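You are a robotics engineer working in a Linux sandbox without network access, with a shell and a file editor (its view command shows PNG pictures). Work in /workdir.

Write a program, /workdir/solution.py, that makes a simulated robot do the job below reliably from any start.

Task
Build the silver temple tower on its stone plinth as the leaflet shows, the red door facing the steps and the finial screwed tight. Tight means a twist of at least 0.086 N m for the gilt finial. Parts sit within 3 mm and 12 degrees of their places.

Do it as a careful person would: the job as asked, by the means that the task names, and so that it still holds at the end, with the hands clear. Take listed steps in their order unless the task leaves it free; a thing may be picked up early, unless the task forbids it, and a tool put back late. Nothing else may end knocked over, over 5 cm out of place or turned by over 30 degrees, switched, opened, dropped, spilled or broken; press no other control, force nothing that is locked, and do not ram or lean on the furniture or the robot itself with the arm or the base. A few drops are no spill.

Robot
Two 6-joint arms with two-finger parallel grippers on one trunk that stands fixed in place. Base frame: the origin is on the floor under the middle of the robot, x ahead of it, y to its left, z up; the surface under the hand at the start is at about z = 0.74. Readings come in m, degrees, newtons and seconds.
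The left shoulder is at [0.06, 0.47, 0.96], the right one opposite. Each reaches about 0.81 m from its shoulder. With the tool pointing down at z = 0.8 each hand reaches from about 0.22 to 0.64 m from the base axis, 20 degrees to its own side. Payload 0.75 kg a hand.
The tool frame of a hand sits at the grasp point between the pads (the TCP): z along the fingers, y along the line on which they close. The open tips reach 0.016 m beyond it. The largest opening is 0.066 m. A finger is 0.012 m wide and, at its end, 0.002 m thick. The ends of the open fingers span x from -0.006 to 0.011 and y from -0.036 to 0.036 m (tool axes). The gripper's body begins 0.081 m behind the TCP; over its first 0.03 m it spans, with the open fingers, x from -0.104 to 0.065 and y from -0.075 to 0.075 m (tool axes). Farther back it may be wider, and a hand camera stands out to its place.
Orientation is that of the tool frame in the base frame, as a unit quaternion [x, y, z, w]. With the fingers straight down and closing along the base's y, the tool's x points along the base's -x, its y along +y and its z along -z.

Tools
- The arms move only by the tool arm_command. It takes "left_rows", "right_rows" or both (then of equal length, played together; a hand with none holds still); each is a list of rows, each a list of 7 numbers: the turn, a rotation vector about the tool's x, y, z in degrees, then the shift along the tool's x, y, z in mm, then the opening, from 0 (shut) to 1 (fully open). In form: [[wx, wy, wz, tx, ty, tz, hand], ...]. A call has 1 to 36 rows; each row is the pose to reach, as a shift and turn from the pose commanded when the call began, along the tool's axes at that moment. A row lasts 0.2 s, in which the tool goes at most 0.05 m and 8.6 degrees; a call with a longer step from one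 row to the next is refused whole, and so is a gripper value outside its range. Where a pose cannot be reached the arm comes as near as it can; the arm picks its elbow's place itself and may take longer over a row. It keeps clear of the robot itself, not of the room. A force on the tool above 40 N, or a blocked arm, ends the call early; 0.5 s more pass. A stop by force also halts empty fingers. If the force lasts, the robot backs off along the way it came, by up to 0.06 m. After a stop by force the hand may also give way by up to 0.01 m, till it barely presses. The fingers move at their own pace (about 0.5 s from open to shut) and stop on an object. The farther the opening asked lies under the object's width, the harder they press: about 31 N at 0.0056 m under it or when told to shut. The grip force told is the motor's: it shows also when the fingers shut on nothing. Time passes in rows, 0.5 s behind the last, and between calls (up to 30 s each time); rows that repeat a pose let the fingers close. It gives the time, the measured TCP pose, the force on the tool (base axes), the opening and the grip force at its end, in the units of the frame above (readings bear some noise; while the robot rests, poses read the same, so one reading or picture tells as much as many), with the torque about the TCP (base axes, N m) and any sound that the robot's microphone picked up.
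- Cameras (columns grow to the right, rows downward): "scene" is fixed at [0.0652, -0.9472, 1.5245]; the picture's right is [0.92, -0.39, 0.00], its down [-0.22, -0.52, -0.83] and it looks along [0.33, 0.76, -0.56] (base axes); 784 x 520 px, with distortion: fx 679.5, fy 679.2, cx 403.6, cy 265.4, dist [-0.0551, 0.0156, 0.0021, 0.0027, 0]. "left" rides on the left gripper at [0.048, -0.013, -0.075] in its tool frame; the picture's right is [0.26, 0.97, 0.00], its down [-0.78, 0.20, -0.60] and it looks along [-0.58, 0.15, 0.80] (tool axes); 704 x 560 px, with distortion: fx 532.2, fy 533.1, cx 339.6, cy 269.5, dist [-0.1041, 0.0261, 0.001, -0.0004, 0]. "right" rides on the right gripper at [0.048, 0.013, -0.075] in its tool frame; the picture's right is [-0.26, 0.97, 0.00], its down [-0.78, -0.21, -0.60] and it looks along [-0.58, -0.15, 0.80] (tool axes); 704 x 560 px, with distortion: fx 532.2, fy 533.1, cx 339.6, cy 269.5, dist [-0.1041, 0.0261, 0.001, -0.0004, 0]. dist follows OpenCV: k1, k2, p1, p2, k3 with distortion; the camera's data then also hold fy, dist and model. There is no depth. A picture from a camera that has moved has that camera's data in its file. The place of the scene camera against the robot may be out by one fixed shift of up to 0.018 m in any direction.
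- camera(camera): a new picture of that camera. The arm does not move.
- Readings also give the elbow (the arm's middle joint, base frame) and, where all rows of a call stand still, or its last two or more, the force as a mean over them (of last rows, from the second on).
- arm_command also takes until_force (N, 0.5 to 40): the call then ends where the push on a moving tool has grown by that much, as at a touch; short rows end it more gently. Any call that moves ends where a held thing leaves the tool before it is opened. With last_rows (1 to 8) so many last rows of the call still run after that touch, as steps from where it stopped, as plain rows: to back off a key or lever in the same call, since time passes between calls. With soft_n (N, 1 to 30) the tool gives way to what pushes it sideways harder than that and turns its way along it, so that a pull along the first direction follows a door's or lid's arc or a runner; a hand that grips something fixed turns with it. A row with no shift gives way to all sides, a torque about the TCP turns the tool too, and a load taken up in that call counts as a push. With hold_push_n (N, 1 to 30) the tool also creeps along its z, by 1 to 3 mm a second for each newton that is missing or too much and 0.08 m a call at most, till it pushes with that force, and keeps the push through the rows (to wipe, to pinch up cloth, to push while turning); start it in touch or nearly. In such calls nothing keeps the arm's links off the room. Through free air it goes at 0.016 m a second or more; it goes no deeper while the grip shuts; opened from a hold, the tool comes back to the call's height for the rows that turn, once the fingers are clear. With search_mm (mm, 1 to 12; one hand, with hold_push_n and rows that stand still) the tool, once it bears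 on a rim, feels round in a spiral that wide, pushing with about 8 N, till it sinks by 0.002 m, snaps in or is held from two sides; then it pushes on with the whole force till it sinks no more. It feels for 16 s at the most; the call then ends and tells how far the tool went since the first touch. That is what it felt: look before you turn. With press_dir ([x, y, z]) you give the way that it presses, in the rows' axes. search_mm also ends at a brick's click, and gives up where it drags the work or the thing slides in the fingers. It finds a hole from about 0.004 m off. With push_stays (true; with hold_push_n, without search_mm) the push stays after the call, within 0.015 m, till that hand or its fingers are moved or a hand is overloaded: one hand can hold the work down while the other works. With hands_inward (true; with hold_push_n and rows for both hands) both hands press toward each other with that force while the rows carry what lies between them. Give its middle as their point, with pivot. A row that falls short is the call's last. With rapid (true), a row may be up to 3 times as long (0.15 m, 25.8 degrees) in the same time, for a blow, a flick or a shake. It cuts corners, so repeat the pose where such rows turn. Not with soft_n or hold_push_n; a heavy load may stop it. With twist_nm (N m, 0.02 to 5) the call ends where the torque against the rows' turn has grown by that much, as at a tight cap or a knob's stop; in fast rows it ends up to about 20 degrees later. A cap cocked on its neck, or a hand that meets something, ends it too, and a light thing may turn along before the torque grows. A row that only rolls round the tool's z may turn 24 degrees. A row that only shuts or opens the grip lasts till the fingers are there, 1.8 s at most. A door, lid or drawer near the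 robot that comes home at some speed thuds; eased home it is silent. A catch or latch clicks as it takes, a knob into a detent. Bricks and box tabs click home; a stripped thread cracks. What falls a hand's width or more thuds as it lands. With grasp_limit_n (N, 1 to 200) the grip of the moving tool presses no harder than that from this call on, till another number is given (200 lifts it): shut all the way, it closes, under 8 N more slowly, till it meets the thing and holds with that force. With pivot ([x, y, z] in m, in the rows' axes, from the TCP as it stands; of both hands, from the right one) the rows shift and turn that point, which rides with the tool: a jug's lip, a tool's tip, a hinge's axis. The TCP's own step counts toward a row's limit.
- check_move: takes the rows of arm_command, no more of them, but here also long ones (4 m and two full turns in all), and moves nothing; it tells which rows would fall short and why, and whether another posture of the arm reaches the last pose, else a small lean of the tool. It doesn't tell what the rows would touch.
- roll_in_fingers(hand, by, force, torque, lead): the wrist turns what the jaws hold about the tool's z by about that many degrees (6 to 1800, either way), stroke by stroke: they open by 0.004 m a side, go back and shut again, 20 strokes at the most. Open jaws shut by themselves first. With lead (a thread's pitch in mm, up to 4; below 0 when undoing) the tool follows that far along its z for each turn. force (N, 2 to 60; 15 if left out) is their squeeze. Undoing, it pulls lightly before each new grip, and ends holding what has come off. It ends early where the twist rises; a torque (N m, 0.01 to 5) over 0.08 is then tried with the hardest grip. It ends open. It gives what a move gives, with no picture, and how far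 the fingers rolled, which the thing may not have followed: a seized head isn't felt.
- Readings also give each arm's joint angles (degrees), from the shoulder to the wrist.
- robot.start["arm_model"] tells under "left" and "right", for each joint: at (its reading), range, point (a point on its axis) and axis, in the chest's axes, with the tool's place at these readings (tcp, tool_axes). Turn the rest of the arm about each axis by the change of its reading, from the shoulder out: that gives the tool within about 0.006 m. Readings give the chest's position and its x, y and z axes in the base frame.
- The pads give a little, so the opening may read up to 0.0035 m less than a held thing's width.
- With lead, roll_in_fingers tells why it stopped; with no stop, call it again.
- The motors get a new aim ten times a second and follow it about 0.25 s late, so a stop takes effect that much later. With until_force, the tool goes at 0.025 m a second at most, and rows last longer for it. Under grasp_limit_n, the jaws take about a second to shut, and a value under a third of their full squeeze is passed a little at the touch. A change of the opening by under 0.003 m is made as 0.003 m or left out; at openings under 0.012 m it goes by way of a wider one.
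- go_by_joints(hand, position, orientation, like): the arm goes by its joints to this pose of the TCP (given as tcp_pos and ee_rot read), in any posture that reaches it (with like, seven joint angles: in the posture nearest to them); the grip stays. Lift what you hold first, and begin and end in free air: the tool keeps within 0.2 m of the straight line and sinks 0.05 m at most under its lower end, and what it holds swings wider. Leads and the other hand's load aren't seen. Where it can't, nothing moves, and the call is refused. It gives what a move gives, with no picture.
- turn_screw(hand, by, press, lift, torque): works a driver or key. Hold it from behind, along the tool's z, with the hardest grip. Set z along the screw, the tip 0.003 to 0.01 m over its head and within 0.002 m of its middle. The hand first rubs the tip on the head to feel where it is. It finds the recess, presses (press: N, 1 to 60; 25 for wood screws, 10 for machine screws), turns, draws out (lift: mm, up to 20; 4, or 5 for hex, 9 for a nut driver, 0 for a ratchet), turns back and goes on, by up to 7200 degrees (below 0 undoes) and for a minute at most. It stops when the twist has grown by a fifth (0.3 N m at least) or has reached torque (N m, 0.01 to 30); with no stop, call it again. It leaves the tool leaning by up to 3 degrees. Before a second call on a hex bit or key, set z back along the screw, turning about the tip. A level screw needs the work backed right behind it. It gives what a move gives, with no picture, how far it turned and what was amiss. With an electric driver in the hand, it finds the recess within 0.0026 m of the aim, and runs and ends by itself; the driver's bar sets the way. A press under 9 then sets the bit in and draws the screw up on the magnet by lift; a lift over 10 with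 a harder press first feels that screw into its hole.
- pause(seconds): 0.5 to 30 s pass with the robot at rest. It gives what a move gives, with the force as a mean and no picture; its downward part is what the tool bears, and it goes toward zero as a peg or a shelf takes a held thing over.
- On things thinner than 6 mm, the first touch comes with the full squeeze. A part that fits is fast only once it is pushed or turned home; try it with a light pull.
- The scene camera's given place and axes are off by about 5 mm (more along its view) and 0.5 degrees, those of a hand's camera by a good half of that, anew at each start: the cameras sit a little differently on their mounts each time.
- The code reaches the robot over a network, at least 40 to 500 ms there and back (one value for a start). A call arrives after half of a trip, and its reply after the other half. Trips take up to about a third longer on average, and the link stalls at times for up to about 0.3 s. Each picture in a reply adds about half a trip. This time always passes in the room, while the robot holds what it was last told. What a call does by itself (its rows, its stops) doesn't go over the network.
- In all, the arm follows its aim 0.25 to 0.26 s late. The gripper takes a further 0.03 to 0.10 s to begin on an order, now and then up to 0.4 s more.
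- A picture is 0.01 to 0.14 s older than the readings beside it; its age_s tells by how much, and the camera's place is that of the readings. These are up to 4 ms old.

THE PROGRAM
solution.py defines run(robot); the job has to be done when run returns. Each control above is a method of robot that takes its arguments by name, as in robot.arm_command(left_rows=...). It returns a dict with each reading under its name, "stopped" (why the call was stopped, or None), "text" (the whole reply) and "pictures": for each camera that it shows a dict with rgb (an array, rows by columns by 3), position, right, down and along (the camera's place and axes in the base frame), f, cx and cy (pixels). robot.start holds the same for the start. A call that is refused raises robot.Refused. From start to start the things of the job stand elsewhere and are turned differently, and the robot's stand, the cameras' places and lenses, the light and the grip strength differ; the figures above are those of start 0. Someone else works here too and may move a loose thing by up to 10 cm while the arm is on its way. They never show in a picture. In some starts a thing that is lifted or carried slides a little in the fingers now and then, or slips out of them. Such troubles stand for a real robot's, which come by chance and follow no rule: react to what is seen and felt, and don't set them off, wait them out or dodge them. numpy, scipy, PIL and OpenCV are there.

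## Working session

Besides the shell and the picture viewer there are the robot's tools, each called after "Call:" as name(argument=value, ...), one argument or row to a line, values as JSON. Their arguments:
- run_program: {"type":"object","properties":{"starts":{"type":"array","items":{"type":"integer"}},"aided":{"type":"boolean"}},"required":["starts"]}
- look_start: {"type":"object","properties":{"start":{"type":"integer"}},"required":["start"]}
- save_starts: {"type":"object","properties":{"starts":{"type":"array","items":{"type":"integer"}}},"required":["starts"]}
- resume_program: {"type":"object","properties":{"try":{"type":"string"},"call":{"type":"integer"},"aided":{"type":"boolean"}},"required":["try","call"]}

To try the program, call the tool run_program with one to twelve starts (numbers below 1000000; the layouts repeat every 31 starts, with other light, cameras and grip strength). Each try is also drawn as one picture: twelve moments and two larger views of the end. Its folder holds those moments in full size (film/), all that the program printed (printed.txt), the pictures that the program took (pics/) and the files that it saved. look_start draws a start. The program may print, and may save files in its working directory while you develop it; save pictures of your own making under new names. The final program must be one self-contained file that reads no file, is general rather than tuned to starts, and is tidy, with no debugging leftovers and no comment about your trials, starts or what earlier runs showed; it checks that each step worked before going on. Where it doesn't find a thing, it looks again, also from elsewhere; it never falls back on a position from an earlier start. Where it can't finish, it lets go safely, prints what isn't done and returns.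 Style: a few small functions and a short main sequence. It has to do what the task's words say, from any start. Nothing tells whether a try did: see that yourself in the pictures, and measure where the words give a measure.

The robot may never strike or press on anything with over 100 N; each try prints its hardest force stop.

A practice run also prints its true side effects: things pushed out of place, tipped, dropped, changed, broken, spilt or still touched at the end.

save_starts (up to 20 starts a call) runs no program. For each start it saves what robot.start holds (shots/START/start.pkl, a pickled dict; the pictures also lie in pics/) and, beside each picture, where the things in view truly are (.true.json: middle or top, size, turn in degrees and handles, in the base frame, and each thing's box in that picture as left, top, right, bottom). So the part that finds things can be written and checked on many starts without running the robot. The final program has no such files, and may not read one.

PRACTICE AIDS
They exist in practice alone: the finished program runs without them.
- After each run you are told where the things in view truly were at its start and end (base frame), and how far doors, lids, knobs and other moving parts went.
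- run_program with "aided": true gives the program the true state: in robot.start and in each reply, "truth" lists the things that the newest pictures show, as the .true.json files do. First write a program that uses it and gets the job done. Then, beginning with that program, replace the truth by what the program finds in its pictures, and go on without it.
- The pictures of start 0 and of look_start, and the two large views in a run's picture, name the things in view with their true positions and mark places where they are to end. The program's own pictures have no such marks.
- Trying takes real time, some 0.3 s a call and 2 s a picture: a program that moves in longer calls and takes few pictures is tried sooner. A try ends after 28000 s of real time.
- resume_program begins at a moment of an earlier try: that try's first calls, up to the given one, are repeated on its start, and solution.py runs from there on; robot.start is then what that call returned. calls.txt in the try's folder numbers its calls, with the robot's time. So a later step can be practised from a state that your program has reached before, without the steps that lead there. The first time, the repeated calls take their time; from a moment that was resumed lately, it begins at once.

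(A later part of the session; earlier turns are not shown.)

View /workdir/runs/035_start411/film/11_2781s.png

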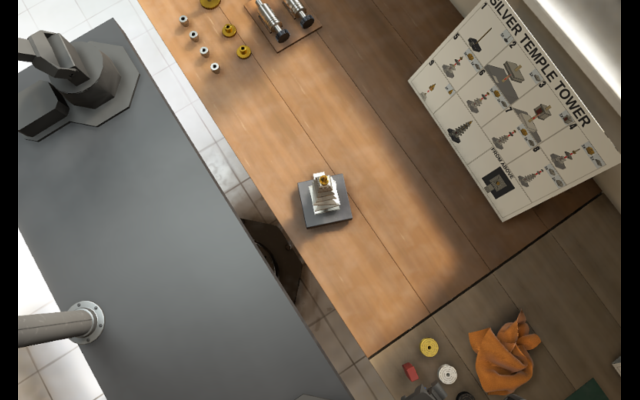

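```bash
cd /workdir && cat solution.py | sed -n 1,420p
```

```text
"""Builds the silver temple tower: threads each part onto the plinth's rod, then screws the finial on.

Lengths are in metres, angles in degrees, poses are 4x4 matrices in the base frame. The arms'
readings are some degrees out, so each arm is first calibrated on the holes of the parts.
"""
import copy
import itertools
from contextlib import suppress
from dataclasses import dataclass, replace

import cv2
import numpy as np
from numpy.linalg import inv, norm
from scipy.optimize import least_squares, linear_sum_assignment
from scipy.spatial.transform import Rotation

UP = np.array([0, 0, 1.0])

# The arms.
UPPER_ARM, FOREARM, HAND = 0.30594, 0.3, 0.2
CRANK = 11.31  # angle by which the upper arm is offset from its joint's reading
SENSE = {"left": np.array([-1, 1, 1, -1, 1, -1]), "right": np.ones(6)}
LOWEST, HIGHEST = np.array([-60, -95, 26, -160, 15, -173]), np.array([125, 69.5, 160, 160, 123, 173])
SLACK = np.array([0.03, 0.08, 0.06, 0.12, 0.1, 0.2])  # joint steps too small to ask for
WIDEST = 0.066  # the gripper's full opening
REACH = 0.53  # how far from its shoulder a hand can stand upright over the rod
REST = np.array([5, -35, 110, 0, 80, 0.0])
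SURVEY = np.array([[30, 3, 81, 5, 73, 153], [66, 16, 69, -1, 69, 136], [-9, -5, 103, 53, 82, 76],
                   [53, 14, 79, 5, 113, 32], [30, 23, 64, 29, 111, 7], [60, 7, 76, -30, 102, -98],
                   [25, 2, 86, -27, 77, -99], [51, 17, 85, -47, 63, -119], [63, -2, 97, -33, 42, -144.0]])
# How far out the readings may be: six joints, the shoulder's shift and lean, the camera's shift and turn.
DOUBT = np.r_[1, 1, 1, 3, 1.5, 3, [0.004] * 3, 0.4, 0.4, 0.002, 0.002, 0.004, [0.25] * 3]

# The table, its map, and the plate of the robot's stand that overhangs it.
TABLE = 0.74
CELL = 0.002
TRACE = 0.0005  # map height of places that the hands may pass but where nothing may be put
STAND_FRONT, STAND_BOTTOM, STAND_TOP = 0.176, 0.775, 0.833

# Seeing: the width of the parts' holes, grades of an outline's fit, and colours as weights of red, green and blue.
HOLE = 0.007
FAINT, CRISP = 0.1, 0.38
GILT, GREY, RED = np.float32([[0, 1, -1], [-1, 0, 1], [1, -2, 1]])

# Carrying: heights over the table, and tilts of the hand; on the rod it leans so that the rod passes it.
HOVER, ABOVE = 0.06, 0.24
TABLE_TILTS, ROD_TILTS, RIGHTING_TILTS = (15, 0, 30, 40, -20, 46, -48), (37, 40, 33), (42, -46)
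FINE_TILTS = sorted(range(-51, 49, 3), key=abs)

# Screwing: one stroke of the wrist, the hand's height and opening, and twists in N m.
STROKE, GRIP_HEIGHT, AJAR = 336, 0.2305, 0.038
BEARING, TIGHT = 0.04, 0.086


# ---------------------------------------------------------------- poses and kinematics

def spin(axis, degrees):
    """Turn about the axis 0, 1 or 2; an array of angles gives an array of poses."""
    angle = np.radians(degrees)
    i, j = (axis + 1) % 3, (axis + 2) % 3
    pose = np.zeros(np.shape(angle) + (4, 4)) + np.eye(4)
    pose[..., i, i] = pose[..., j, j] = np.cos(angle)
    pose[..., j, i], pose[..., i, j] = np.sin(angle), -np.sin(angle)
    return pose


def shift(x=0.0, y=0.0, z=0.0):
    pose = np.zeros(np.broadcast(x, y, z).shape + (4, 4)) + np.eye(4)
    pose[..., 0, 3], pose[..., 1, 3], pose[..., 2, 3] = x, y, z
    return pose


def nudge(six):
    """Pose from a shift and a rotation vector; an array of those gives an array of poses."""
    six = np.asarray(six, float)
    pose = np.zeros(six.shape[:-1] + (4, 4)) + np.eye(4)
    pose[..., :3, 3], pose[..., :3, :3] = six[..., :3], Rotation.from_rotvec(np.radians(six[..., 3:])).as_matrix()
    return pose


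def between(a, b):
    """Shift and rotation vector that lead from pose a to pose b, along a's axes."""
    step = inv(a) @ b
    return np.r_[step[:3, 3], Rotation.from_matrix(step[:3, :3]).as_rotvec(degrees=True)]


def carry(pose, points):
    return np.asarray(points) @ np.swapaxes(pose[..., :3, :3], -1, -2) + pose[..., None, :3, 3]


def standing(x, y, yaw, z=TABLE):
    return shift(x, y, z) @ spin(2, yaw)


def yaw_of(pose):
    return np.degrees(np.arctan2(pose[1, 0], pose[0, 0]))


def pointing(azimuth, tilt):
    """Tool turn with level pads; with a tilt above 0 the fingers lean toward the azimuth, camera on top."""
    return spin(2, azimuth) @ spin(0, 180) @ spin(1, tilt)


def links(side, joints):
    """Poses of the forearm's end and of the tool, relative to the shoulder."""
    q = np.moveaxis(np.asarray(joints) * SENSE[side], -1, 0)
    wrist = (spin(2, q[0]) @ spin(1, q[1] + CRANK) @ shift(z=UPPER_ARM)
             @ spin(1, q[2] - CRANK) @ shift(z=FOREARM))
    return wrist, wrist @ spin(2, q[3]) @ spin(1, q[4]) @ spin(2, q[5]) @ shift(z=HAND)


def solve(side, tool):
    """Joint angles for tool poses relative to the shoulder; out of reach the elbow comes out straight."""
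    x, y, z = np.moveaxis((tool @ [0, 0, -HAND, 1])[..., :3], -1, 0)
    far, odd = norm([x, y, z], axis=0), UPPER_ARM ** 2 - FOREARM ** 2
    waist, line = np.degrees([np.arctan2(y, x), np.arctan2(np.hypot(x, y), z)])
    cosines = [(far ** 2 + odd) / (2 * UPPER_ARM * far), (far ** 2 - odd) / (2 * FOREARM * far)]
    up, down = np.degrees(np.arccos(np.clip(cosines, -1, 1)))
    m = np.moveaxis(spin(1, -line - down) @ spin(2, -waist) @ tool, (-2, -1), (0, 1))
    wrist = np.arctan2(m[1, 2], m[0, 2]), np.arccos(np.clip(m[2, 2], -1, 1)), np.arctan2(m[2, 1], -m[2, 0])
    return np.stack([waist, line - up - CRANK, up + down + CRANK, *np.degrees(wrist)], -1) * SENSE[side]


def leeway(joints):
    """How far the joints are from their nearest limit; a straight elbow is shunned twice as widely."""
    return np.minimum((joints - LOWEST) * [1, 1, 0.5, 1, 1, 1], HIGHEST - joints).min(-1)


def box_points(low, high, spacing=0.015):
    """Points on the faces of a box."""
    axes = [np.linspace(a, b, int((b - a) / spacing) + 2) for a, b in zip(low, high)]
    points = np.array(list(itertools.product(*axes)))
    return points[((points == low) | (points == high)).any(1)]


def fingers(opening):
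    """Points on the two fingers, in the tool frame."""
    back = np.linspace(0, 0.08, 13)
    return np.array([[(0.003 + x * (0.006 + 0.21 * b), side * (opening / 2 + y), 0.016 - b)
                      for b in back for x in (-1, 0, 1) for y in (0.09 * b, 0.003 + 0.43 * b)] for side in (-1, 1)])


GRIPPER = np.vstack([box_points((-0.03, -0.075, -0.115), (0.035, 0.075, -0.081)),
                     box_points((-0.104, -0.024, -0.135), (-0.03, 0.024, -0.096)),
                     box_points((0.045, -0.022, -0.092), (0.066, 0.022, -0.072)),
                     box_points((-0.035, -0.035, -0.235), (0.035, 0.035, -0.115), 0.025)])
SLEEVE = box_points((-0.035, -0.04, -0.28), (0.035, 0.04, 0), 0.03)


# ---------------------------------------------------------------- arms and cameras

class Mishap(Exception):
    """A step that did not work out and has to be tried afresh."""


def camera_pose(picture):
    pose = shift(*picture["position"])
    pose[:3, :3] = Rotation.from_matrix(np.c_[picture["right"], picture["down"], picture["along"]]).as_matrix()
    return pose


def stairs(start, path):
    """The path with shoulder and elbow rising and sinking together while the arm is nearly straight.

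    Where they turn against each other there, their friction alone can read as a stopping force.
    """
    both, steps = np.array([0, 1, 1, 0, 0, 0]), []
    for a, b in zip([start, *path], path):
        points = np.linspace(a, b, int(abs(b - a)[1:3].max() / 5) + 2)
        for here, there in zip(points, points[1:]):
            if min(here[2], there[2]) < 55 and np.prod((there - here)[1:3]) < 0:
                high = np.where(both, np.minimum(here, there), here)
                steps += list(np.repeat([here - 0.2 * both, high - 0.4 * both, high - 0.2 * both], 2, 0))
            steps += [there, there]
    return steps


class Arm:
    """One arm, driven in joint space, with its calibration, the play of its joints and its bias at the rod."""

    def __init__(self, robot, side):
        self.robot, self.side = robot, side
        self.shoulder = shift(*np.add(robot.start["chest position"], robot.start["arm_model"][side]["point"][1]))
        self.fault = np.zeros(len(DOUBT))
        self.learnt, self.bias = np.zeros((2, 6)), np.zeros(2)
        self.grip, self.held, self.origin = WIDEST, None, None
        self.mount = inv(self.read(robot.start)) @ camera_pose(robot.start["pictures"][side])
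        self.aim = self.goal = self.joints

    def read(self, reply):
        pose = links(self.side, np.delete(reply[f"{self.side}_joint angles"], 2))[1]
        pose[:3, 3] = reply[f"{self.side}_tcp_pos"]
        self.joints = solve(self.side, inv(self.shoulder) @ pose)
        self.opening = reply[f"{self.side}_opening"]
        return pose

    def root(self):
        return self.shoulder @ nudge(np.r_[self.fault[6:11], 0])

    def tool(self, joints=None):
        """True pose of the tool at these joint readings."""
        return self.root() @ links(self.side, (self.joints if joints is None else joints) + self.fault[:6])[1]

    def camera(self, joints=None):
        return self.tool(joints) @ self.mount @ nudge(self.fault[11:])

    def joints_for(self, pose):
        return solve(self.side, inv(self.root()) @ pose) - self.fault[:6]

    def play(self, joints):
        """By how much the command has to lead each joint, going down and going up; load widens it."""
        upper, fore = np.sin(np.radians([joints[1] + CRANK, joints[1] + joints[2]]))
        return self.learnt + [[-0.13, -0.8 - 1.6 * upper - 0.75 * fore, -0.15 - 0.62 * fore, -0.18, -0.18, -0.15],
                              [0.13, 0.25 - 0.48 * upper - 0.2 * fore, 0.25 - 0.28 * fore, 0.18, 0.18, 0.15]]

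    def look(self):
        return View(self, self.robot.camera(camera=self.side)["pictures"][self.side])

    def send(self, aims, **options):
        """Plays one row for each set of joint angles."""
        here = links(self.side, self.aim)[1]
        steps = [between(here, pose) for pose in links(self.side, aims)[1]]
        rows = [np.r_[step[3:], step[:3] * 1000, min(self.grip / WIDEST, 1)].tolist() for step in steps]
        reply = self.robot.arm_command(**{f"{self.side}_rows": rows}, **options)
        self.read(reply)
        self.aim = aims[-1]
        if reply["stopped"]:
            self.aim = self.goal = self.joints
            raise Mishap(reply["stopped"])
        if "out of reach" in reply["text"]:
            self.anchor()
        return reply

    def anchor(self):
        """Commands the present pose outright, if the robot allows it, so that later rows count from a known one."""
        self.goal, aim = self.joints, self.joints + self.play(self.joints).mean(0)
        pose = self.shoulder @ links(self.side, aim)[1]
        with suppress(self.robot.Refused):
            self.read(self.robot.go_by_joints(
                hand=self.side, position=pose[:3, 3].tolist(), like=np.insert(aim, 2, 0).tolist(),
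                orientation=Rotation.from_matrix(pose[:3, :3]).as_quat().tolist()))
            self.aim = aim

    def follow(self, path, stride=0.04, learn=False, retries=4):
        """Runs through joint positions, leading each joint by its play, which is learnt on the way."""
        aims, legs, here, lead, sense = [self.aim], [0], self.joints, self.aim - self.joints, np.full(6, -1)
        for leg, joints in enumerate(path):
            moving = abs(joints - here) > SLACK
            sense = np.where(moving, joints > here, sense)
            lead = np.where(moving, self.play(joints)[sense, range(6)], lead)
            here = np.where(moving, joints, here)
            aims += list(self.rows_between(aims[-1], here + lead, stride))
            legs += [leg] * (len(aims) - len(legs))
        rows = np.array(aims[1:] + aims[-1:] * 3)
        try:
            for first in range(0, len(rows), 20):
                self.send(rows[first:first + 20])
        except Mishap as stop:
            if not retries or self.joints[2] > 65 or "force" not in str(stop):
                raise
            self.anchor()
            rest = path[legs[abs(aims - self.aim).max(1).argmin()]:]
            return self.follow(stairs(self.joints, rest), stride, retries=retries - 1)
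        self.goal = path[-1]
        for joint in np.flatnonzero((sense >= 0) & learn):
            self.learnt[sense[joint], joint] += np.clip(here[joint] - self.joints[joint], -0.3, 0.3) * 0.6

    def roll(self, joints, step):
        """Rolls the wrist in such steps, the other joints in the middle of their play; gives the torque against it."""
        rolls = np.linspace(self.aim[5], joints[5], int(abs(joints[5] - self.aim[5]) / step) + 2)
        others = (joints + self.play(joints).mean(0))[:5]
        reply = self.send(np.array([np.r_[others, roll] for roll in np.r_[rolls, rolls[-1]]]))
        self.goal = joints
        return -links(self.side, self.joints)[1][:3, 2] @ reply[f"{self.side}_wrist_torque"]

    def dip(self, depth):
        """Lowers the tool by turning the shoulder alone, which at the shoulder's height leads straight down."""
        self.goal = self.joints + np.eye(6)[1] * np.degrees(depth / norm((self.tool() - self.root())[:2, 3]))
        play = self.play(self.goal)
        start, end = self.joints + play.mean(0), self.goal + play.mean(0)
        start[1], end[1] = self.joints[1] + play[1, 1], self.goal[1] + play[1, 1]
        self.send(np.vstack([np.linspace(start, end, 5), [end] * 3]))

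    def rows_between(self, start, end, stride):
        for count in itertools.count(1):
            aims = np.linspace(start, end, count + 1)
            poses = links(self.side, aims)[1]
            steps = inv(poses[:-1]) @ poses[1:]
            turns = Rotation.from_matrix(steps[:, :3, :3]).magnitude()
            if norm(steps[:, :3, 3], axis=1).max() < stride and np.degrees(turns.max()) < 8.3:
                return aims[1:]

    def line(self, start, end, stride=0.012):
        """Joint positions along a straight way between two poses."""
        step = between(start, end)
        count = int(max(norm(step[:3]) / stride, norm(step[3:]) / 5)) + 1
        return self.joints_for(start @ nudge(np.linspace(0, step, count + 1)[1:]))

    def glide(self, pose, stride=0.012):
        self.follow(self.line(self.tool(self.goal), pose, stride))

    def settle(self, pose, tolerance=0.0005, tries=6):
        """Corrects until the tool stands over the pose."""
        for _ in range(tries):
            error = pose[:3, 3] - self.tool()[:3, 3]
            if norm(error * [1, 1, 0.5]) < tolerance:
                break
            self.follow([self.joints_for(pose)], learn=True)

    def set_grip(self, width, **options):
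        self.grip = width
        self.send(np.array([self.aim] * 3), **options)


class View:
    """A picture of a hand's camera; its pose follows the arm's calibration."""

    def __init__(self, arm, picture):
        self.arm, self.rgb, self.dist = arm, picture["rgb"], np.array(picture["dist"], float)
        self.matrix = np.array([[picture["f"], 0, picture["cx"]], [0, picture["fy"], picture["cy"]], [0, 0, 1]])
        self.joints = solve(arm.side, inv(arm.shoulder) @ camera_pose(picture) @ inv(arm.mount))
        self.tones = cv2.GaussianBlur(np.log(self.rgb + np.float32(25)), (0, 0), 0.9)
        self.place()
        self.open = np.pad(np.ones(np.subtract(self.rgb.shape[:2], 8), np.float32), 4)
        for finger in carry(arm.tool(self.joints), fingers(arm.opening)):
            self.hide(finger)

    def hide(self, points):
        """Leaves out the part of the picture that a body with these corners covers."""
        points = carry(inv(self.pose), points)
        pixels = (points / points[:, 2:] @ self.matrix.T)[points[:, 2] > 0.02, :2]
        cv2.fillConvexPoly(self.open, cv2.convexHull(pixels.astype(np.int32)), 0)

    def place(self):
        self.pose = self.arm.camera(self.joints)
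        self.eye = self.pose[:3, 3]

    def project(self, points):
        """Pixels of points in the base frame; those far outside the picture get negative ones."""
        x, y, z = np.moveaxis((points - self.eye) @ self.pose[:3, :3], -1, 0)
        behind = np.hypot(x, y) > 1.1 * z
        x, y = x / np.maximum(z, 1e-3), y / np.maximum(z, 1e-3)
        (k1, k2, p1, p2, k3), r = self.dist, x * x + y * y
        gain = 1 + r * (k1 + r * (k2 + r * k3)) + 2 * (p1 * y + p2 * x)
        pixels = np.stack([x * gain + p2 * r, y * gain + p1 * r], -1) * self.matrix.diagonal()[:2]
        return np.where(behind[..., None], -99.0, pixels + self.matrix[:2, 2])

    def shows(self, point):
        return sample(self.open, self.project(point)) > 0.5

    def cast(self, pixels, z):
        """Points at the height z that these pixels show."""
        flat = cv2.undistortPoints(np.reshape(pixels, (-1, 1, 2)).astype(float), self.matrix, self.dist)[:, 0]
        rays = np.c_[flat, np.ones(len(flat))] @ self.pose[:3, :3].T
        return self.eye + rays * ((z - self.eye[2]) / rays[:, 2])[:, None]


# ---------------------------------------------------------------- calibration on the parts' holes

def sample(image, pixels):
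    """The image's values at an array of pixels; 0 outside it."""
    count = pixels.size // 2
    rows = np.resize(pixels.astype(np.float32), (count // 256 + 1, 256, 2))
    values = cv2.remap(image, rows, None, cv2.INTER_LINEAR).reshape((-1,) + image.shape[2:])
    return values[:count].reshape(pixels.shape[:-1] + image.shape[2:])


def table_grid(spacing, height):
    x, y = np.mgrid[0.12:0.75:spacing, -0.52:0.55:spacing]
    return np.dstack([x, y, np.full(x.shape, TABLE + height)])


PLANE = table_grid(CELL, 0)


def peaks(score, size, least):
    """Indices of the local maxima above a least value, the highest first."""
    found = (score == cv2.dilate(score, np.ones((size, size)))) & (score > least)
    return np.argwhere(found)[np.argsort(-score[found])]


def find_holes(view):
    """Pixels of small dark spots that are ringed by something brighter."""
    plane = table_grid(0.001, 0.015)
    pixels = view.project(plane)
    grey = sample(view.rgb[..., :2].mean(-1, dtype=np.float32), pixels)
    middle = cv2.GaussianBlur(grey, (0, 0), 1.3)
    ring = cv2.erode(cv2.GaussianBlur(grey, (0, 0), 0.7), cv2.circle(np.zeros((15, 15), np.uint8), (7, 7), 7, 1))
    score = (ring - middle) / (ring + 10) * sample(view.open, pixels)
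    around, spots = np.mgrid[-7:8, -7:8], []
    for i, j in peaks(score[7:-7, 7:-7], 9, 0.3) + 7:
        depth = ring[i, j] * 0.8 - grey[i - 7:i + 8, j - 7:j + 8]
        weight = np.clip(depth / max(ring[i, j] * 0.8 - middle[i, j] * 1.2, 1), 0, 1) * (norm(around, axis=0) < 7)
        spots.append(plane[i, j] + np.r_[(around * weight).sum((1, 2)) / weight.sum() * 0.001, 0])
    return view.project(np.reshape(spots, (-1, 3)))


class Marks:
    """Holes seen from many poses; adjusting them together with the arms' faults calibrates the arms."""

    def __init__(self, views, arms=()):
        self.arms, self.sightings = arms, []
        self.points, self.height, self.doubt = np.zeros((0, 3)), np.zeros(0), np.zeros(0)
        waiting = {view: pixels for view in views if len(pixels := find_holes(view))}
        while waiting:
            matches = {view: self.match(view, pixels) for view, pixels in waiting.items()}
            view = max(waiting, key=lambda view: matches[view][0])
            self.add(view, waiting.pop(view), matches[view][1])

    def match(self, view, pixels):
        """How surely the view's holes fit the known ones after a shift, and which each of them is, or -1."""
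        view.place()
        if not len(self.points):
            return len(pixels), np.full(len(pixels), -1)
        offsets = np.stack([view.cast(pixels, point[2]) - point for point in self.points], 1)[..., :2]
        trials = np.vstack([[0, 0], offsets[norm(offsets, axis=-1) < 0.11]])
        gaps = norm(offsets - trials[:, None, None], axis=-1)
        votes = np.exp(-(gaps.min(2) / 0.01) ** 2).sum(1) - (norm(trials, axis=1) / 0.055) ** 2
        gaps = gaps[votes.argmax()]
        return votes.max(), np.where(gaps.min(1) < 0.018, gaps.argmin(1), -1)
```

```bash
cd /workdir && sed -n 420,800p solution.py
```

```text
        return votes.max(), np.where(gaps.min(1) < 0.018, gaps.argmin(1), -1)

    def add(self, view, pixels, marks):
        """Adjusts everything to the view's known holes, and keeps its other holes as new ones."""
        known = marks >= 0
        self.sightings.append((view, marks[known], pixels[known]))
        if known.any():
            self.adjust()
        marks[~known] = len(self.points) + np.arange((~known).sum())
        if not known.all():
            self.points = np.vstack([self.points, view.cast(pixels[~known], TABLE + 0.015)])
            self.height = np.r_[self.height, np.full((~known).sum(), TABLE + 0.015)]
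            self.doubt = np.r_[self.doubt, np.full((~known).sum(), 0.006)]
        self.sightings[-1] = (view, marks, pixels)

    def witnesses(self):
        """For each hole, the views that show it."""
        return [[view for view, marks, _ in self.sightings if mark in marks] for mark in range(len(self.points))]

    def misfit(self, values):
        faults, points = np.split(values, [len(self.arms) * len(DOUBT)])
        self.points = points.reshape(-1, 3)
        for arm, fault in zip(self.arms, faults.reshape(-1, len(DOUBT))):
            arm.fault = fault * DOUBT
        errors = []
        for view, marks, pixels in self.sightings:
            view.place()
            error = (view.project(self.points[marks]) - pixels) / 0.6
            errors.append((error / (1 + (error ** 2).sum(1, keepdims=True) / 4) ** 0.35).ravel())
        return np.concatenate(errors + [faults, (self.points[:, 2] - self.height) / self.doubt])

    def adjust(self):
        values = np.concatenate([arm.fault / DOUBT for arm in self.arms] + [self.points.ravel()])
        self.misfit(least_squares(self.misfit, values, x_scale="jac", ftol=1e-3, max_nfev=12).x)


# ---------------------------------------------------------------- shapes and their edges in pictures

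class Shape:
    """A square or round body given by (half width, height) pairs, with points along its edges."""

    def __init__(self, name, millimetres, sides=4, hole=True):
        self.name, self.profile, self.round = name, np.array(millimetres) / 1000, sides > 4
        (self.half, self.height), self.outline = self.profile.max(0), np.insert(self.profile, 1, 0, axis=1)
        turn = np.radians(np.arange(sides + 1) * 360 / sides + 45)
        rim = np.c_[np.cos(turn), np.sin(turn)] / (1 if self.round else np.cos(np.pi / 4))
        rings = np.array([np.c_[rim * half, np.full(sides + 1, z)] for half, z in self.profile])
        walls = np.cross(rings[:-1, 1:] - rings[:-1, :-1], rings[1:, :-1] - rings[:-1, :-1])
        faces = np.concatenate([np.tile(-UP, (1, sides, 1)), walls, np.tile(UP, (1, sides, 1))])
        edges = []
        for k, s in itertools.product(range(len(rings)), range(sides)):
            if np.cross(faces[k, s], faces[k + 1, s]) @ (rings[k, s] - rings[k, s + 1]) > 0:
                edges.append((rings[k, s], rings[k, s + 1], faces[k, s], faces[k + 1, s], 0.6 * (not self.round)))
            if k:
                edges.append((rings[k - 1, s], rings[k, s], faces[k, s - 1], faces[k, s], 0.3 * (not self.round)))
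            if hole and k in (0, len(rings) - 1):
                a, b = (np.r_[rim[s + n] * HOLE / 2, self.profile[k, 1]] for n in (0, 1))
                edges.append((a, b, faces[-1 if k else 0, 0], faces[-1 if k else 0, 0], 2.0))
        spread = []
        for a, b, one, other, crease in edges:
            count = int(norm(b - a) ** 0.5 / 0.02) + 1
            spread += [np.r_[a + (b - a) * (n + 0.5) / count, (b - a) / norm(b - a), one, other, crease,
                             norm(b - a) / count * 100] for n in range(count)]
        self.edges = np.array(spread)

    def on(self, other, lowest):
        """This shape together with another, from this height upward."""
        both, edges = copy.copy(self), np.vstack([self.edges, other.edges])
        both.edges = edges[edges[:, 2] > lowest]
        return both

    def evidence(self, views, poses, blur=1.2):
        """For each pose, how well the views show this shape's edges there, and how much edge was in sight."""
        total, seen = np.zeros((2, len(poses)))
        points, along, *faces, crease, length = np.split(self.edges, [3, 6, 9, 12, 13], axis=1)
        for view in views:
            rays = carry(inv(poses), [view.eye]) - points
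            one, other = (np.einsum("pij,ij->pi", rays, normals) > 0 for normals in faces)
            weight = ((one ^ other) + (one & other) * crease.T) * length.T
            shown = np.nonzero(weight)
            pixels, ahead = (view.project(carry(poses, points + along * gap)[shown]) for gap in (0, 0.0005))
            across = (ahead - pixels)[:, ::-1] * [1, -1]
            across *= blur / (norm(across, axis=1, keepdims=True) + 1e-9)
            step = norm(sample(view.tones, pixels + across) - sample(view.tones, pixels - across), axis=1)
            weight = weight[shown] * sample(view.open, pixels)
            total += np.bincount(shown[0], weight * np.log((step + 0.05) / 0.17), len(poses))
            seen += np.bincount(shown[0], weight, len(poses))
        return total, seen

    def fit(self, views, pose, steps, reach=2, own_axes=False):
        """The best pose near the given one, searched in shrinking steps, and how crisp its edges are."""
        free, best = np.flatnonzero(steps), np.zeros(np.count_nonzero(steps))
        pivot = pose @ shift(z=self.height) if own_axes else shift(*carry(pose, [UP * self.height / 2])[0])
        for scale in (1, 1, 0.5, 0.5, 0.25, 0.25, 0.12, 0.12, 0.06):
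            grid = best + np.array(list(itertools.product(range(-reach, reach + 1), repeat=len(free)))) * scale
            trials = pivot @ nudge(grid @ np.diag(steps)[free]) @ inv(pivot) @ pose
            total, seen = self.evidence(views, trials, max(2 * scale, 1.2))
            choice = (total - 0.03 * (grid ** 2).sum(1)).argmax()
            best, reach = grid[choice], 1
        return trials[choice], total[choice] / (seen[choice] + 1)

    def on_side(self):
        """Its pose when it lies on its longest side, with its bulk over the origin."""
        half, z = self.profile.T
        out, up = max(np.diff(self.profile, axis=0), key=norm)
        pose = spin(1, 90 - np.degrees(np.arctan2(out, up))) @ shift(z=-np.average(z, weights=half ** 2))
        return shift(z=-carry(pose, self.outline)[:, 2].min()) @ pose

    def resting(self, flipped):
        """Its pose when it stands at the origin, on its foot or on its head."""
        return shift(z=self.height * flipped) @ spin(0, 180 * flipped)


def roof(name, width):
    return Shape(f"{name} roof", [(width / 2, 0), (width / 2, 7), (11, 17)])


TERRACE, SHRINE = Shape("terrace", [(29, 0), (29, 14)]), Shape("shrine room", [(17, 0), (17, 30)])
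SPACER, CROWN = Shape("spacer", [(10, 0), (10, 11)]), Shape("crown block", [(8, 0), (11, 2.5), (11, 7.5), (8, 10)])
TOWER = [TERRACE, SHRINE, roof("widest", 58), SPACER, roof("wide", 51), SPACER, roof("medium", 44), SPACER,
         roof("narrow", 37), SPACER, roof("narrowest", 30), CROWN]
FINIAL = Shape("finial", [(8.7, 0), (8.7, 10.5), (3.5, 15.5), (6.2, 20), (2.3, 27), (0.8, 36)], 16, hole=False)
SLAB = Shape("plinth", [(55, 0), (55, 28)], hole=False)
STEPS = box_points((-0.015, -0.075, 0), (0.015, 0, SLAB.height), 1)
ROD = Shape("rod", [(3, 160), (3, 208)], hole=False)
CAP = Shape("crown block in its place", [(11, 201), (11, 208.5), (8, 211)], hole=False)
STUD = Shape("stud", [(2.5, 208), (2.5, 221), (1.5, 222)], 16, hole=False)


# ---------------------------------------------------------------- the bench and ways across it

@dataclass(eq=False)
class Thing:
    shape: Shape
    pose: np.ndarray
    door_known: bool = False
    sure: bool = True

    def corners(self):
        half, height = self.shape.half, self.shape.height
        return carry(self.pose, list(itertools.product((-half, half), (-half, half), (0, height))))

    def middle(self):
        return self.corners().mean(0)

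    def lying(self):
        return abs(self.pose[2, 2]) < 0.7

    def overturned(self):
        return self.pose[2, 2] < -0.2

    def levelled(self):
        """The thing as it would rest on the bare table."""
        flat = standing(*self.pose[:2, 3], yaw_of(self.pose)) @ self.shape.resting(self.overturned())
        return self if self.lying() else Thing(self.shape, flat)


def footprint(plinth):
    return np.vstack([Thing(SLAB, plinth).corners(), carry(plinth, STEPS)])


def lifted(tools, opening, height=HOVER):
    """Tool poses raised by this height; from under the edge of the robot's stand they also draw outward."""
    outward = np.clip(2 * (STAND_FRONT + 0.01 + 0.6 * opening - tools[..., 0, 3]), 0, 0.07)
    return shift(x=outward * (tools[..., 2, 3] < TABLE + 0.035) * height / HOVER, z=height) @ tools


def cells(points):
    """Rows and columns of the table's map for these points."""
    index = ((points[..., :2] - PLANE[0, 0, :2]) / CELL).round().astype(np.int32)
    return tuple(np.moveaxis(np.clip(index, 0, np.subtract(PLANE.shape[:2], 1)), -1, 0))


def paint(image, points, value):
    cv2.fillConvexPoly(image, cv2.convexHull(np.column_stack(cells(points)[::-1]).astype(np.int32)), float(value))


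def disc(radius):
    return cv2.getStructuringElement(cv2.MORPH_ELLIPSE, (2 * round(radius / CELL) + 1,) * 2)


class Heights:
    """How high things reach over the table, for keeping the arms clear of them."""

    def __init__(self, bench, *without, tower=True):
        self.ground, self.map, self.grown = bench.ground, bench.ground.copy(), {}
        solids = [thing.corners() for thing in bench.things if thing not in without]
        if tower:
            solids += [Thing(SLAB, bench.plinth).corners(), carry(bench.plinth, STEPS),
                       carry(bench.plinth, box_points((-0.03, -0.03, 0), (0.03, 0.03, bench.level()), 1)),
                       carry(bench.plinth, box_points((-0.005, -0.005, 0), (0.005, 0.005, bench.summit()), 1))]
        for corners in sorted(solids, key=lambda points: points[:, 2].max()):
            paint(self.map, corners, corners[:, 2].max())

    def under(self, points, margin):
        """The greatest height within the margin around each point."""
        if margin not in self.grown:
            self.grown[margin] = cv2.dilate(self.map, disc(margin))
        return self.grown[margin][cells(points)]

    def avoids(self, points, beside, above):
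        """For each set of points, whether it keeps these distances from everything, the robot's stand included."""
        x, z = points[..., 0], points[..., 2]
        at_stand = (x < STAND_FRONT + beside + 0.002) & (z > STAND_BOTTOM) & (z < STAND_TOP + above)
        return ((z > self.under(points, beside) + above) & ~at_stand).all(-1)

    def clear(self, arm, joints, opening, roomy=False):
        """For each joint position, whether the arm can take it without touching anything."""
        fine = leeway(joints) > 0
        wrist, tool = (arm.root() @ pose for pose in links(arm.side, joints[fine] + arm.fault[:6]))
        body = np.concatenate([carry(tool, GRIPPER), carry(wrist, SLEEVE)], 1)
        tips = fingers(opening).reshape(-1, 3)
        tips = carry(tool, np.vstack([tips, arm.held.corners()]) if roomy and arm.held else tips)
        margins = ((0.022, 0.02), (0.02, 0.02)) if roomy else ((0.01, 0.005), (0.002, 0))
        fine[fine] = self.avoids(body, *margins[0]) & self.avoids(tips, *margins[1])
        return fine

    def ease(self, arm, tools, opening, rise=HOVER):
        """For each tool pose, how freely the arm comes down to it from that much higher; 0 where it cannot."""
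        heights = np.linspace(0, rise, int(rise / 0.05) + 2)
        joints = arm.joints_for(np.array([lifted(tools.reshape(-1, 4, 4), opening, height) for height in heights]))
        ease = np.clip(leeway(joints).min(0), 0, 12) * (np.ptp(joints, axis=0).max(-1) < 90)
        for level in joints:
            ease[ease > 0] *= self.clear(arm, level[ease > 0], opening)
        return ease

    def exposure(self, points):
        """For each point, from 0 to 1, how near it is to the table's edge or to other people's things."""
        bare = cv2.morphologyEx(np.uint8(self.ground < TABLE + TRACE / 2), cv2.MORPH_CLOSE, disc(0.014))
        return np.clip(1 - cv2.distanceTransform(bare, cv2.DIST_L2, 3)[cells(points)] * CELL / 0.1, 0, 1)

    def way(self, arm, start, end):
        """Joint positions of a clear way, lifted at both ends as far as is needed; a load stays over the table."""
        def leg(a, b, roomy):
            return self.clear(arm, np.linspace(a, b, int(abs(b - a).max() / 1.5) + 2)[1:], arm.grip, roomy).all()

        def exits(joints):
            lifted = joints + [[waist, -lift, bend, 0, 0, 0] for lift, bend, waist in itertools.product(
                (0, 6, 14, 25, 40), (0, 12, -12), (0, 8, -8))]
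            return [via for via in lifted[self.clear(arm, lifted, arm.grip, True)] if leg(joints, via, False)]

        start = start.clip(LOWEST + 0.1, HIGHEST - 0.1)
        pairs = itertools.product(exits(start) or exits(start - [0, 4, 0, 0, 0, 0]), exits(end))
        pairs = np.reshape(list(pairs), (-1, 2, 6))
        costs = abs(pairs - [start, end]).sum((1, 2))
        if arm.held:
            costs += 150 * self.exposure(arm.tool(np.linspace(pairs[:, 0], pairs[:, 1], 7))[..., 3]).mean(0)
        for a, b in pairs[np.argsort(costs, kind="stable")]:
            if leg(a, b, True):
                return [a, b, end]
        raise Mishap(f"no clear way for the {arm.side} arm")


class Bench:
    """What is known of the arms and of the job's things."""

    def __init__(self, robot):
        self.robot, self.arms = robot, [Arm(robot, side) for side in ("left", "right")]
        self.todo = TOWER + [FINIAL]
        self.things, self.plinth, self.ground = [], None, None
        self.surveyed = self.placed = self.upset = self.tight = False
        self.mishaps = []

    def retries(self):
        """How many mishaps there have been at the present stage."""
        return self.mishaps.count(len(self.todo))

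    def varied(self, choices):
        """The choices in their order, or in another one for each retry."""
        order = np.random.default_rng(self.retries()).permutation(len(choices))
        return [choices[k] for k in order] if self.retries() else choices

    def level(self):
        """Height of the tower so far."""
        return SLAB.height + sum(shape.height for shape in TOWER[:len(TOWER) + 1 - len(self.todo)])

    def summit(self):
        return STUD.height if len(self.todo) > 1 else self.level() + FINIAL.height

    def travel(self, arm, joints):
        """Moves one arm to a joint position, after sending the other one to rest."""
        for mover in sorted(self.arms, key=lambda each: each is arm):
            goal = joints if mover is arm else REST
            if abs(goal - mover.goal).max() > 3:
                mover.learnt /= 2
                mover.follow([goal] if self.ground is None else Heights(self).way(mover, mover.goal, goal))


# ---------------------------------------------------------------- finding the things

def against_wood(view, plane):
    """The plane's colours in log units against the bare wood, and where the view shows them."""
    tones, shown = sample(view.tones, view.project(plane)), view.shows(plane)
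    return tones - np.median(tones[shown & (plane[..., 0] > 0.25)], 0), shown


def top_view(views, plane):
    """The plane's colours as most views show them."""
    layers = [np.ma.array(tones, mask=~shown[..., None].repeat(3, -1))
              for tones, shown in (against_wood(view, plane) for view in views)]
    return np.ma.median(np.ma.stack(layers), 0).filled(0).astype(np.float32)


def find_plinth(views):
    """The pose of the big grey square, turned so that its bright steps lie toward -y."""
    plane = table_grid(0.004, SLAB.height)
    grey = np.clip(top_view(views, plane) @ GREY, 0, 0.35)
    blobs = plane[tuple(peaks(2 * cv2.blur(grey, (23, 23)) - cv2.blur(grey, (43, 43)) * 1.6, 15, 0.1)[:3].T)]
    dx, dy, yaw = np.mgrid[-0.009:0.01:0.003, -0.009:0.01:0.003, 0:90:3].reshape(3, -1)
    fits = []
    for blob in blobs:
        shown, poses = [view for view in views if view.shows(blob)], standing(blob[0] + dx, blob[1] + dy, yaw)
        fits.append(SLAB.fit(shown, poses[SLAB.evidence(shown, poses)[0].argmax()], [0.0015, 0.0015, 0, 0, 0, 1.5]))
    pose, quality = max(fits, key=lambda fit: fit[1], default=(None, -1))
    if quality < 0.25:
        raise Mishap("the plinth is not to be seen")
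    sides = pose @ spin(2, np.arange(0, 360, 90))
    patch = carry(sides, box_points((-0.008, -0.052, SLAB.height), (0.008, -0.04, SLAB.height), 0.004))
    brightness = [np.where(view.shows(patch), sample(view.tones, view.project(patch)).sum(-1), np.nan)
                  for view in views]
    return sides[np.nanmedian(np.hstack(brightness), 1).argmax()]


def bevelled(views, hole):
    """Whether the hole with this pose has the wide mouth of a part's underside."""
    rings = carry(hole, spin(2, np.arange(0, 360, 10))[:, :3, 0] * np.reshape([0, 0.0052, 0.0075], (3, 1, 1)))
    middle, mouth, face = np.swapaxes([sample(view.tones, view.project(rings)) for view in views], 0, 1)
    face = np.median(face, 1, keepdims=True)
    return np.median(norm(mouth - face, axis=-1).mean(1) / norm(middle - face, axis=-1).mean(1)) > 0.095


def rate_hole(bench, views, point):
    """For each kind of part, how well it explains the hole at this point, and its pose there.

    A part that has got there unseen may be upside down.
    """
    ring = point + spin(2, np.arange(0, 360, 20))[:, :3, 0] * 0.007
    gilt = np.mean([np.median(sample(view.tones, view.project(ring)) @ GILT) for view in views]) > 0.2
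    upright = bench.ground is None or any(
        thing.sure and thing.pose[2, 2] > 0.7 and norm((thing.middle() - point)[:2]) < 0.004 for thing in bench.things)
    doubts = {False: 0} if upright else {False: 4, True: 0} if bevelled(views, shift(*point)) else {False: 0, True: 4}
    rated = {}
    for shape, flipped in itertools.product(set(TOWER), doubts):
        poses = shift(*point - UP * shape.height) @ spin(2, np.arange(0, 90, 3)) @ shape.resting(flipped)
        total = shape.evidence(views, poses)[0] / len(views)
        squareness = total.max() - total.mean()
        score = total.max() + squareness + 8 * (gilt and shape is SPACER) - doubts[flipped]
        if squareness > 3 and abs(point[2] - TABLE - shape.height) < 0.007 and score > rated.get(shape, [0])[0]:
            rated[shape] = score, yaw_of(poses[total.argmax()]), flipped
    return rated


def find_parts(bench, views, marks):
    """The parts that stand on the table, found by their holes; the first time they also refine the calibration."""
    seen_in, wanted = marks.witnesses(), bench.todo[:-1]
    rated = [rate_hole(bench, seen, point) if len(seen) > 1 else {} for seen, point in zip(seen_in, marks.points)]
    scores = np.reshape([rates.get(shape, [0])[0] for shape in wanted for rates in rated], (len(wanted), len(rated)))
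    best = np.array([max(rates.values(), default=[0])[0] for rates in rated])
    scores *= (scores > best - 6) & (scores > 15)
    found = [(wanted[part], mark) for part, mark in zip(*linear_sum_assignment(-scores)) if scores[part, mark]]
    if bench.ground is None:
        for shape, mark in found:
            marks.height[mark], marks.doubt[mark] = TABLE + shape.height, 0.0007
        marks.arms = bench.arms
        marks.adjust()
        for view in views:
            view.place()
    things = []
    for shape, mark in found:
        _, yaw, flipped = rated[mark][shape]
        pose = standing(*marks.points[mark, :2], yaw) @ shape.resting(flipped)
        pose, quality = shape.fit(seen_in[mark], pose, [0.0005, 0.0005, 0, 0, 0, 2], 1)
        things.append(Thing(shape, pose))
    return things


def find_perched(bench, marks, shape):
    """A part that has come down on or against something else, found by a hole that nothing known explains."""
    azimuth, tilt, yaw = np.mgrid[0:360:15, 0:60:7, -45:45:6].reshape(3, -1)
    known, fits = np.array([bench.plinth[:3, 3]] + [thing.middle() for thing in bench.things]), []
    for (point, views), flipped in itertools.product(zip(marks.points, marks.witnesses()), (False, True)):
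```

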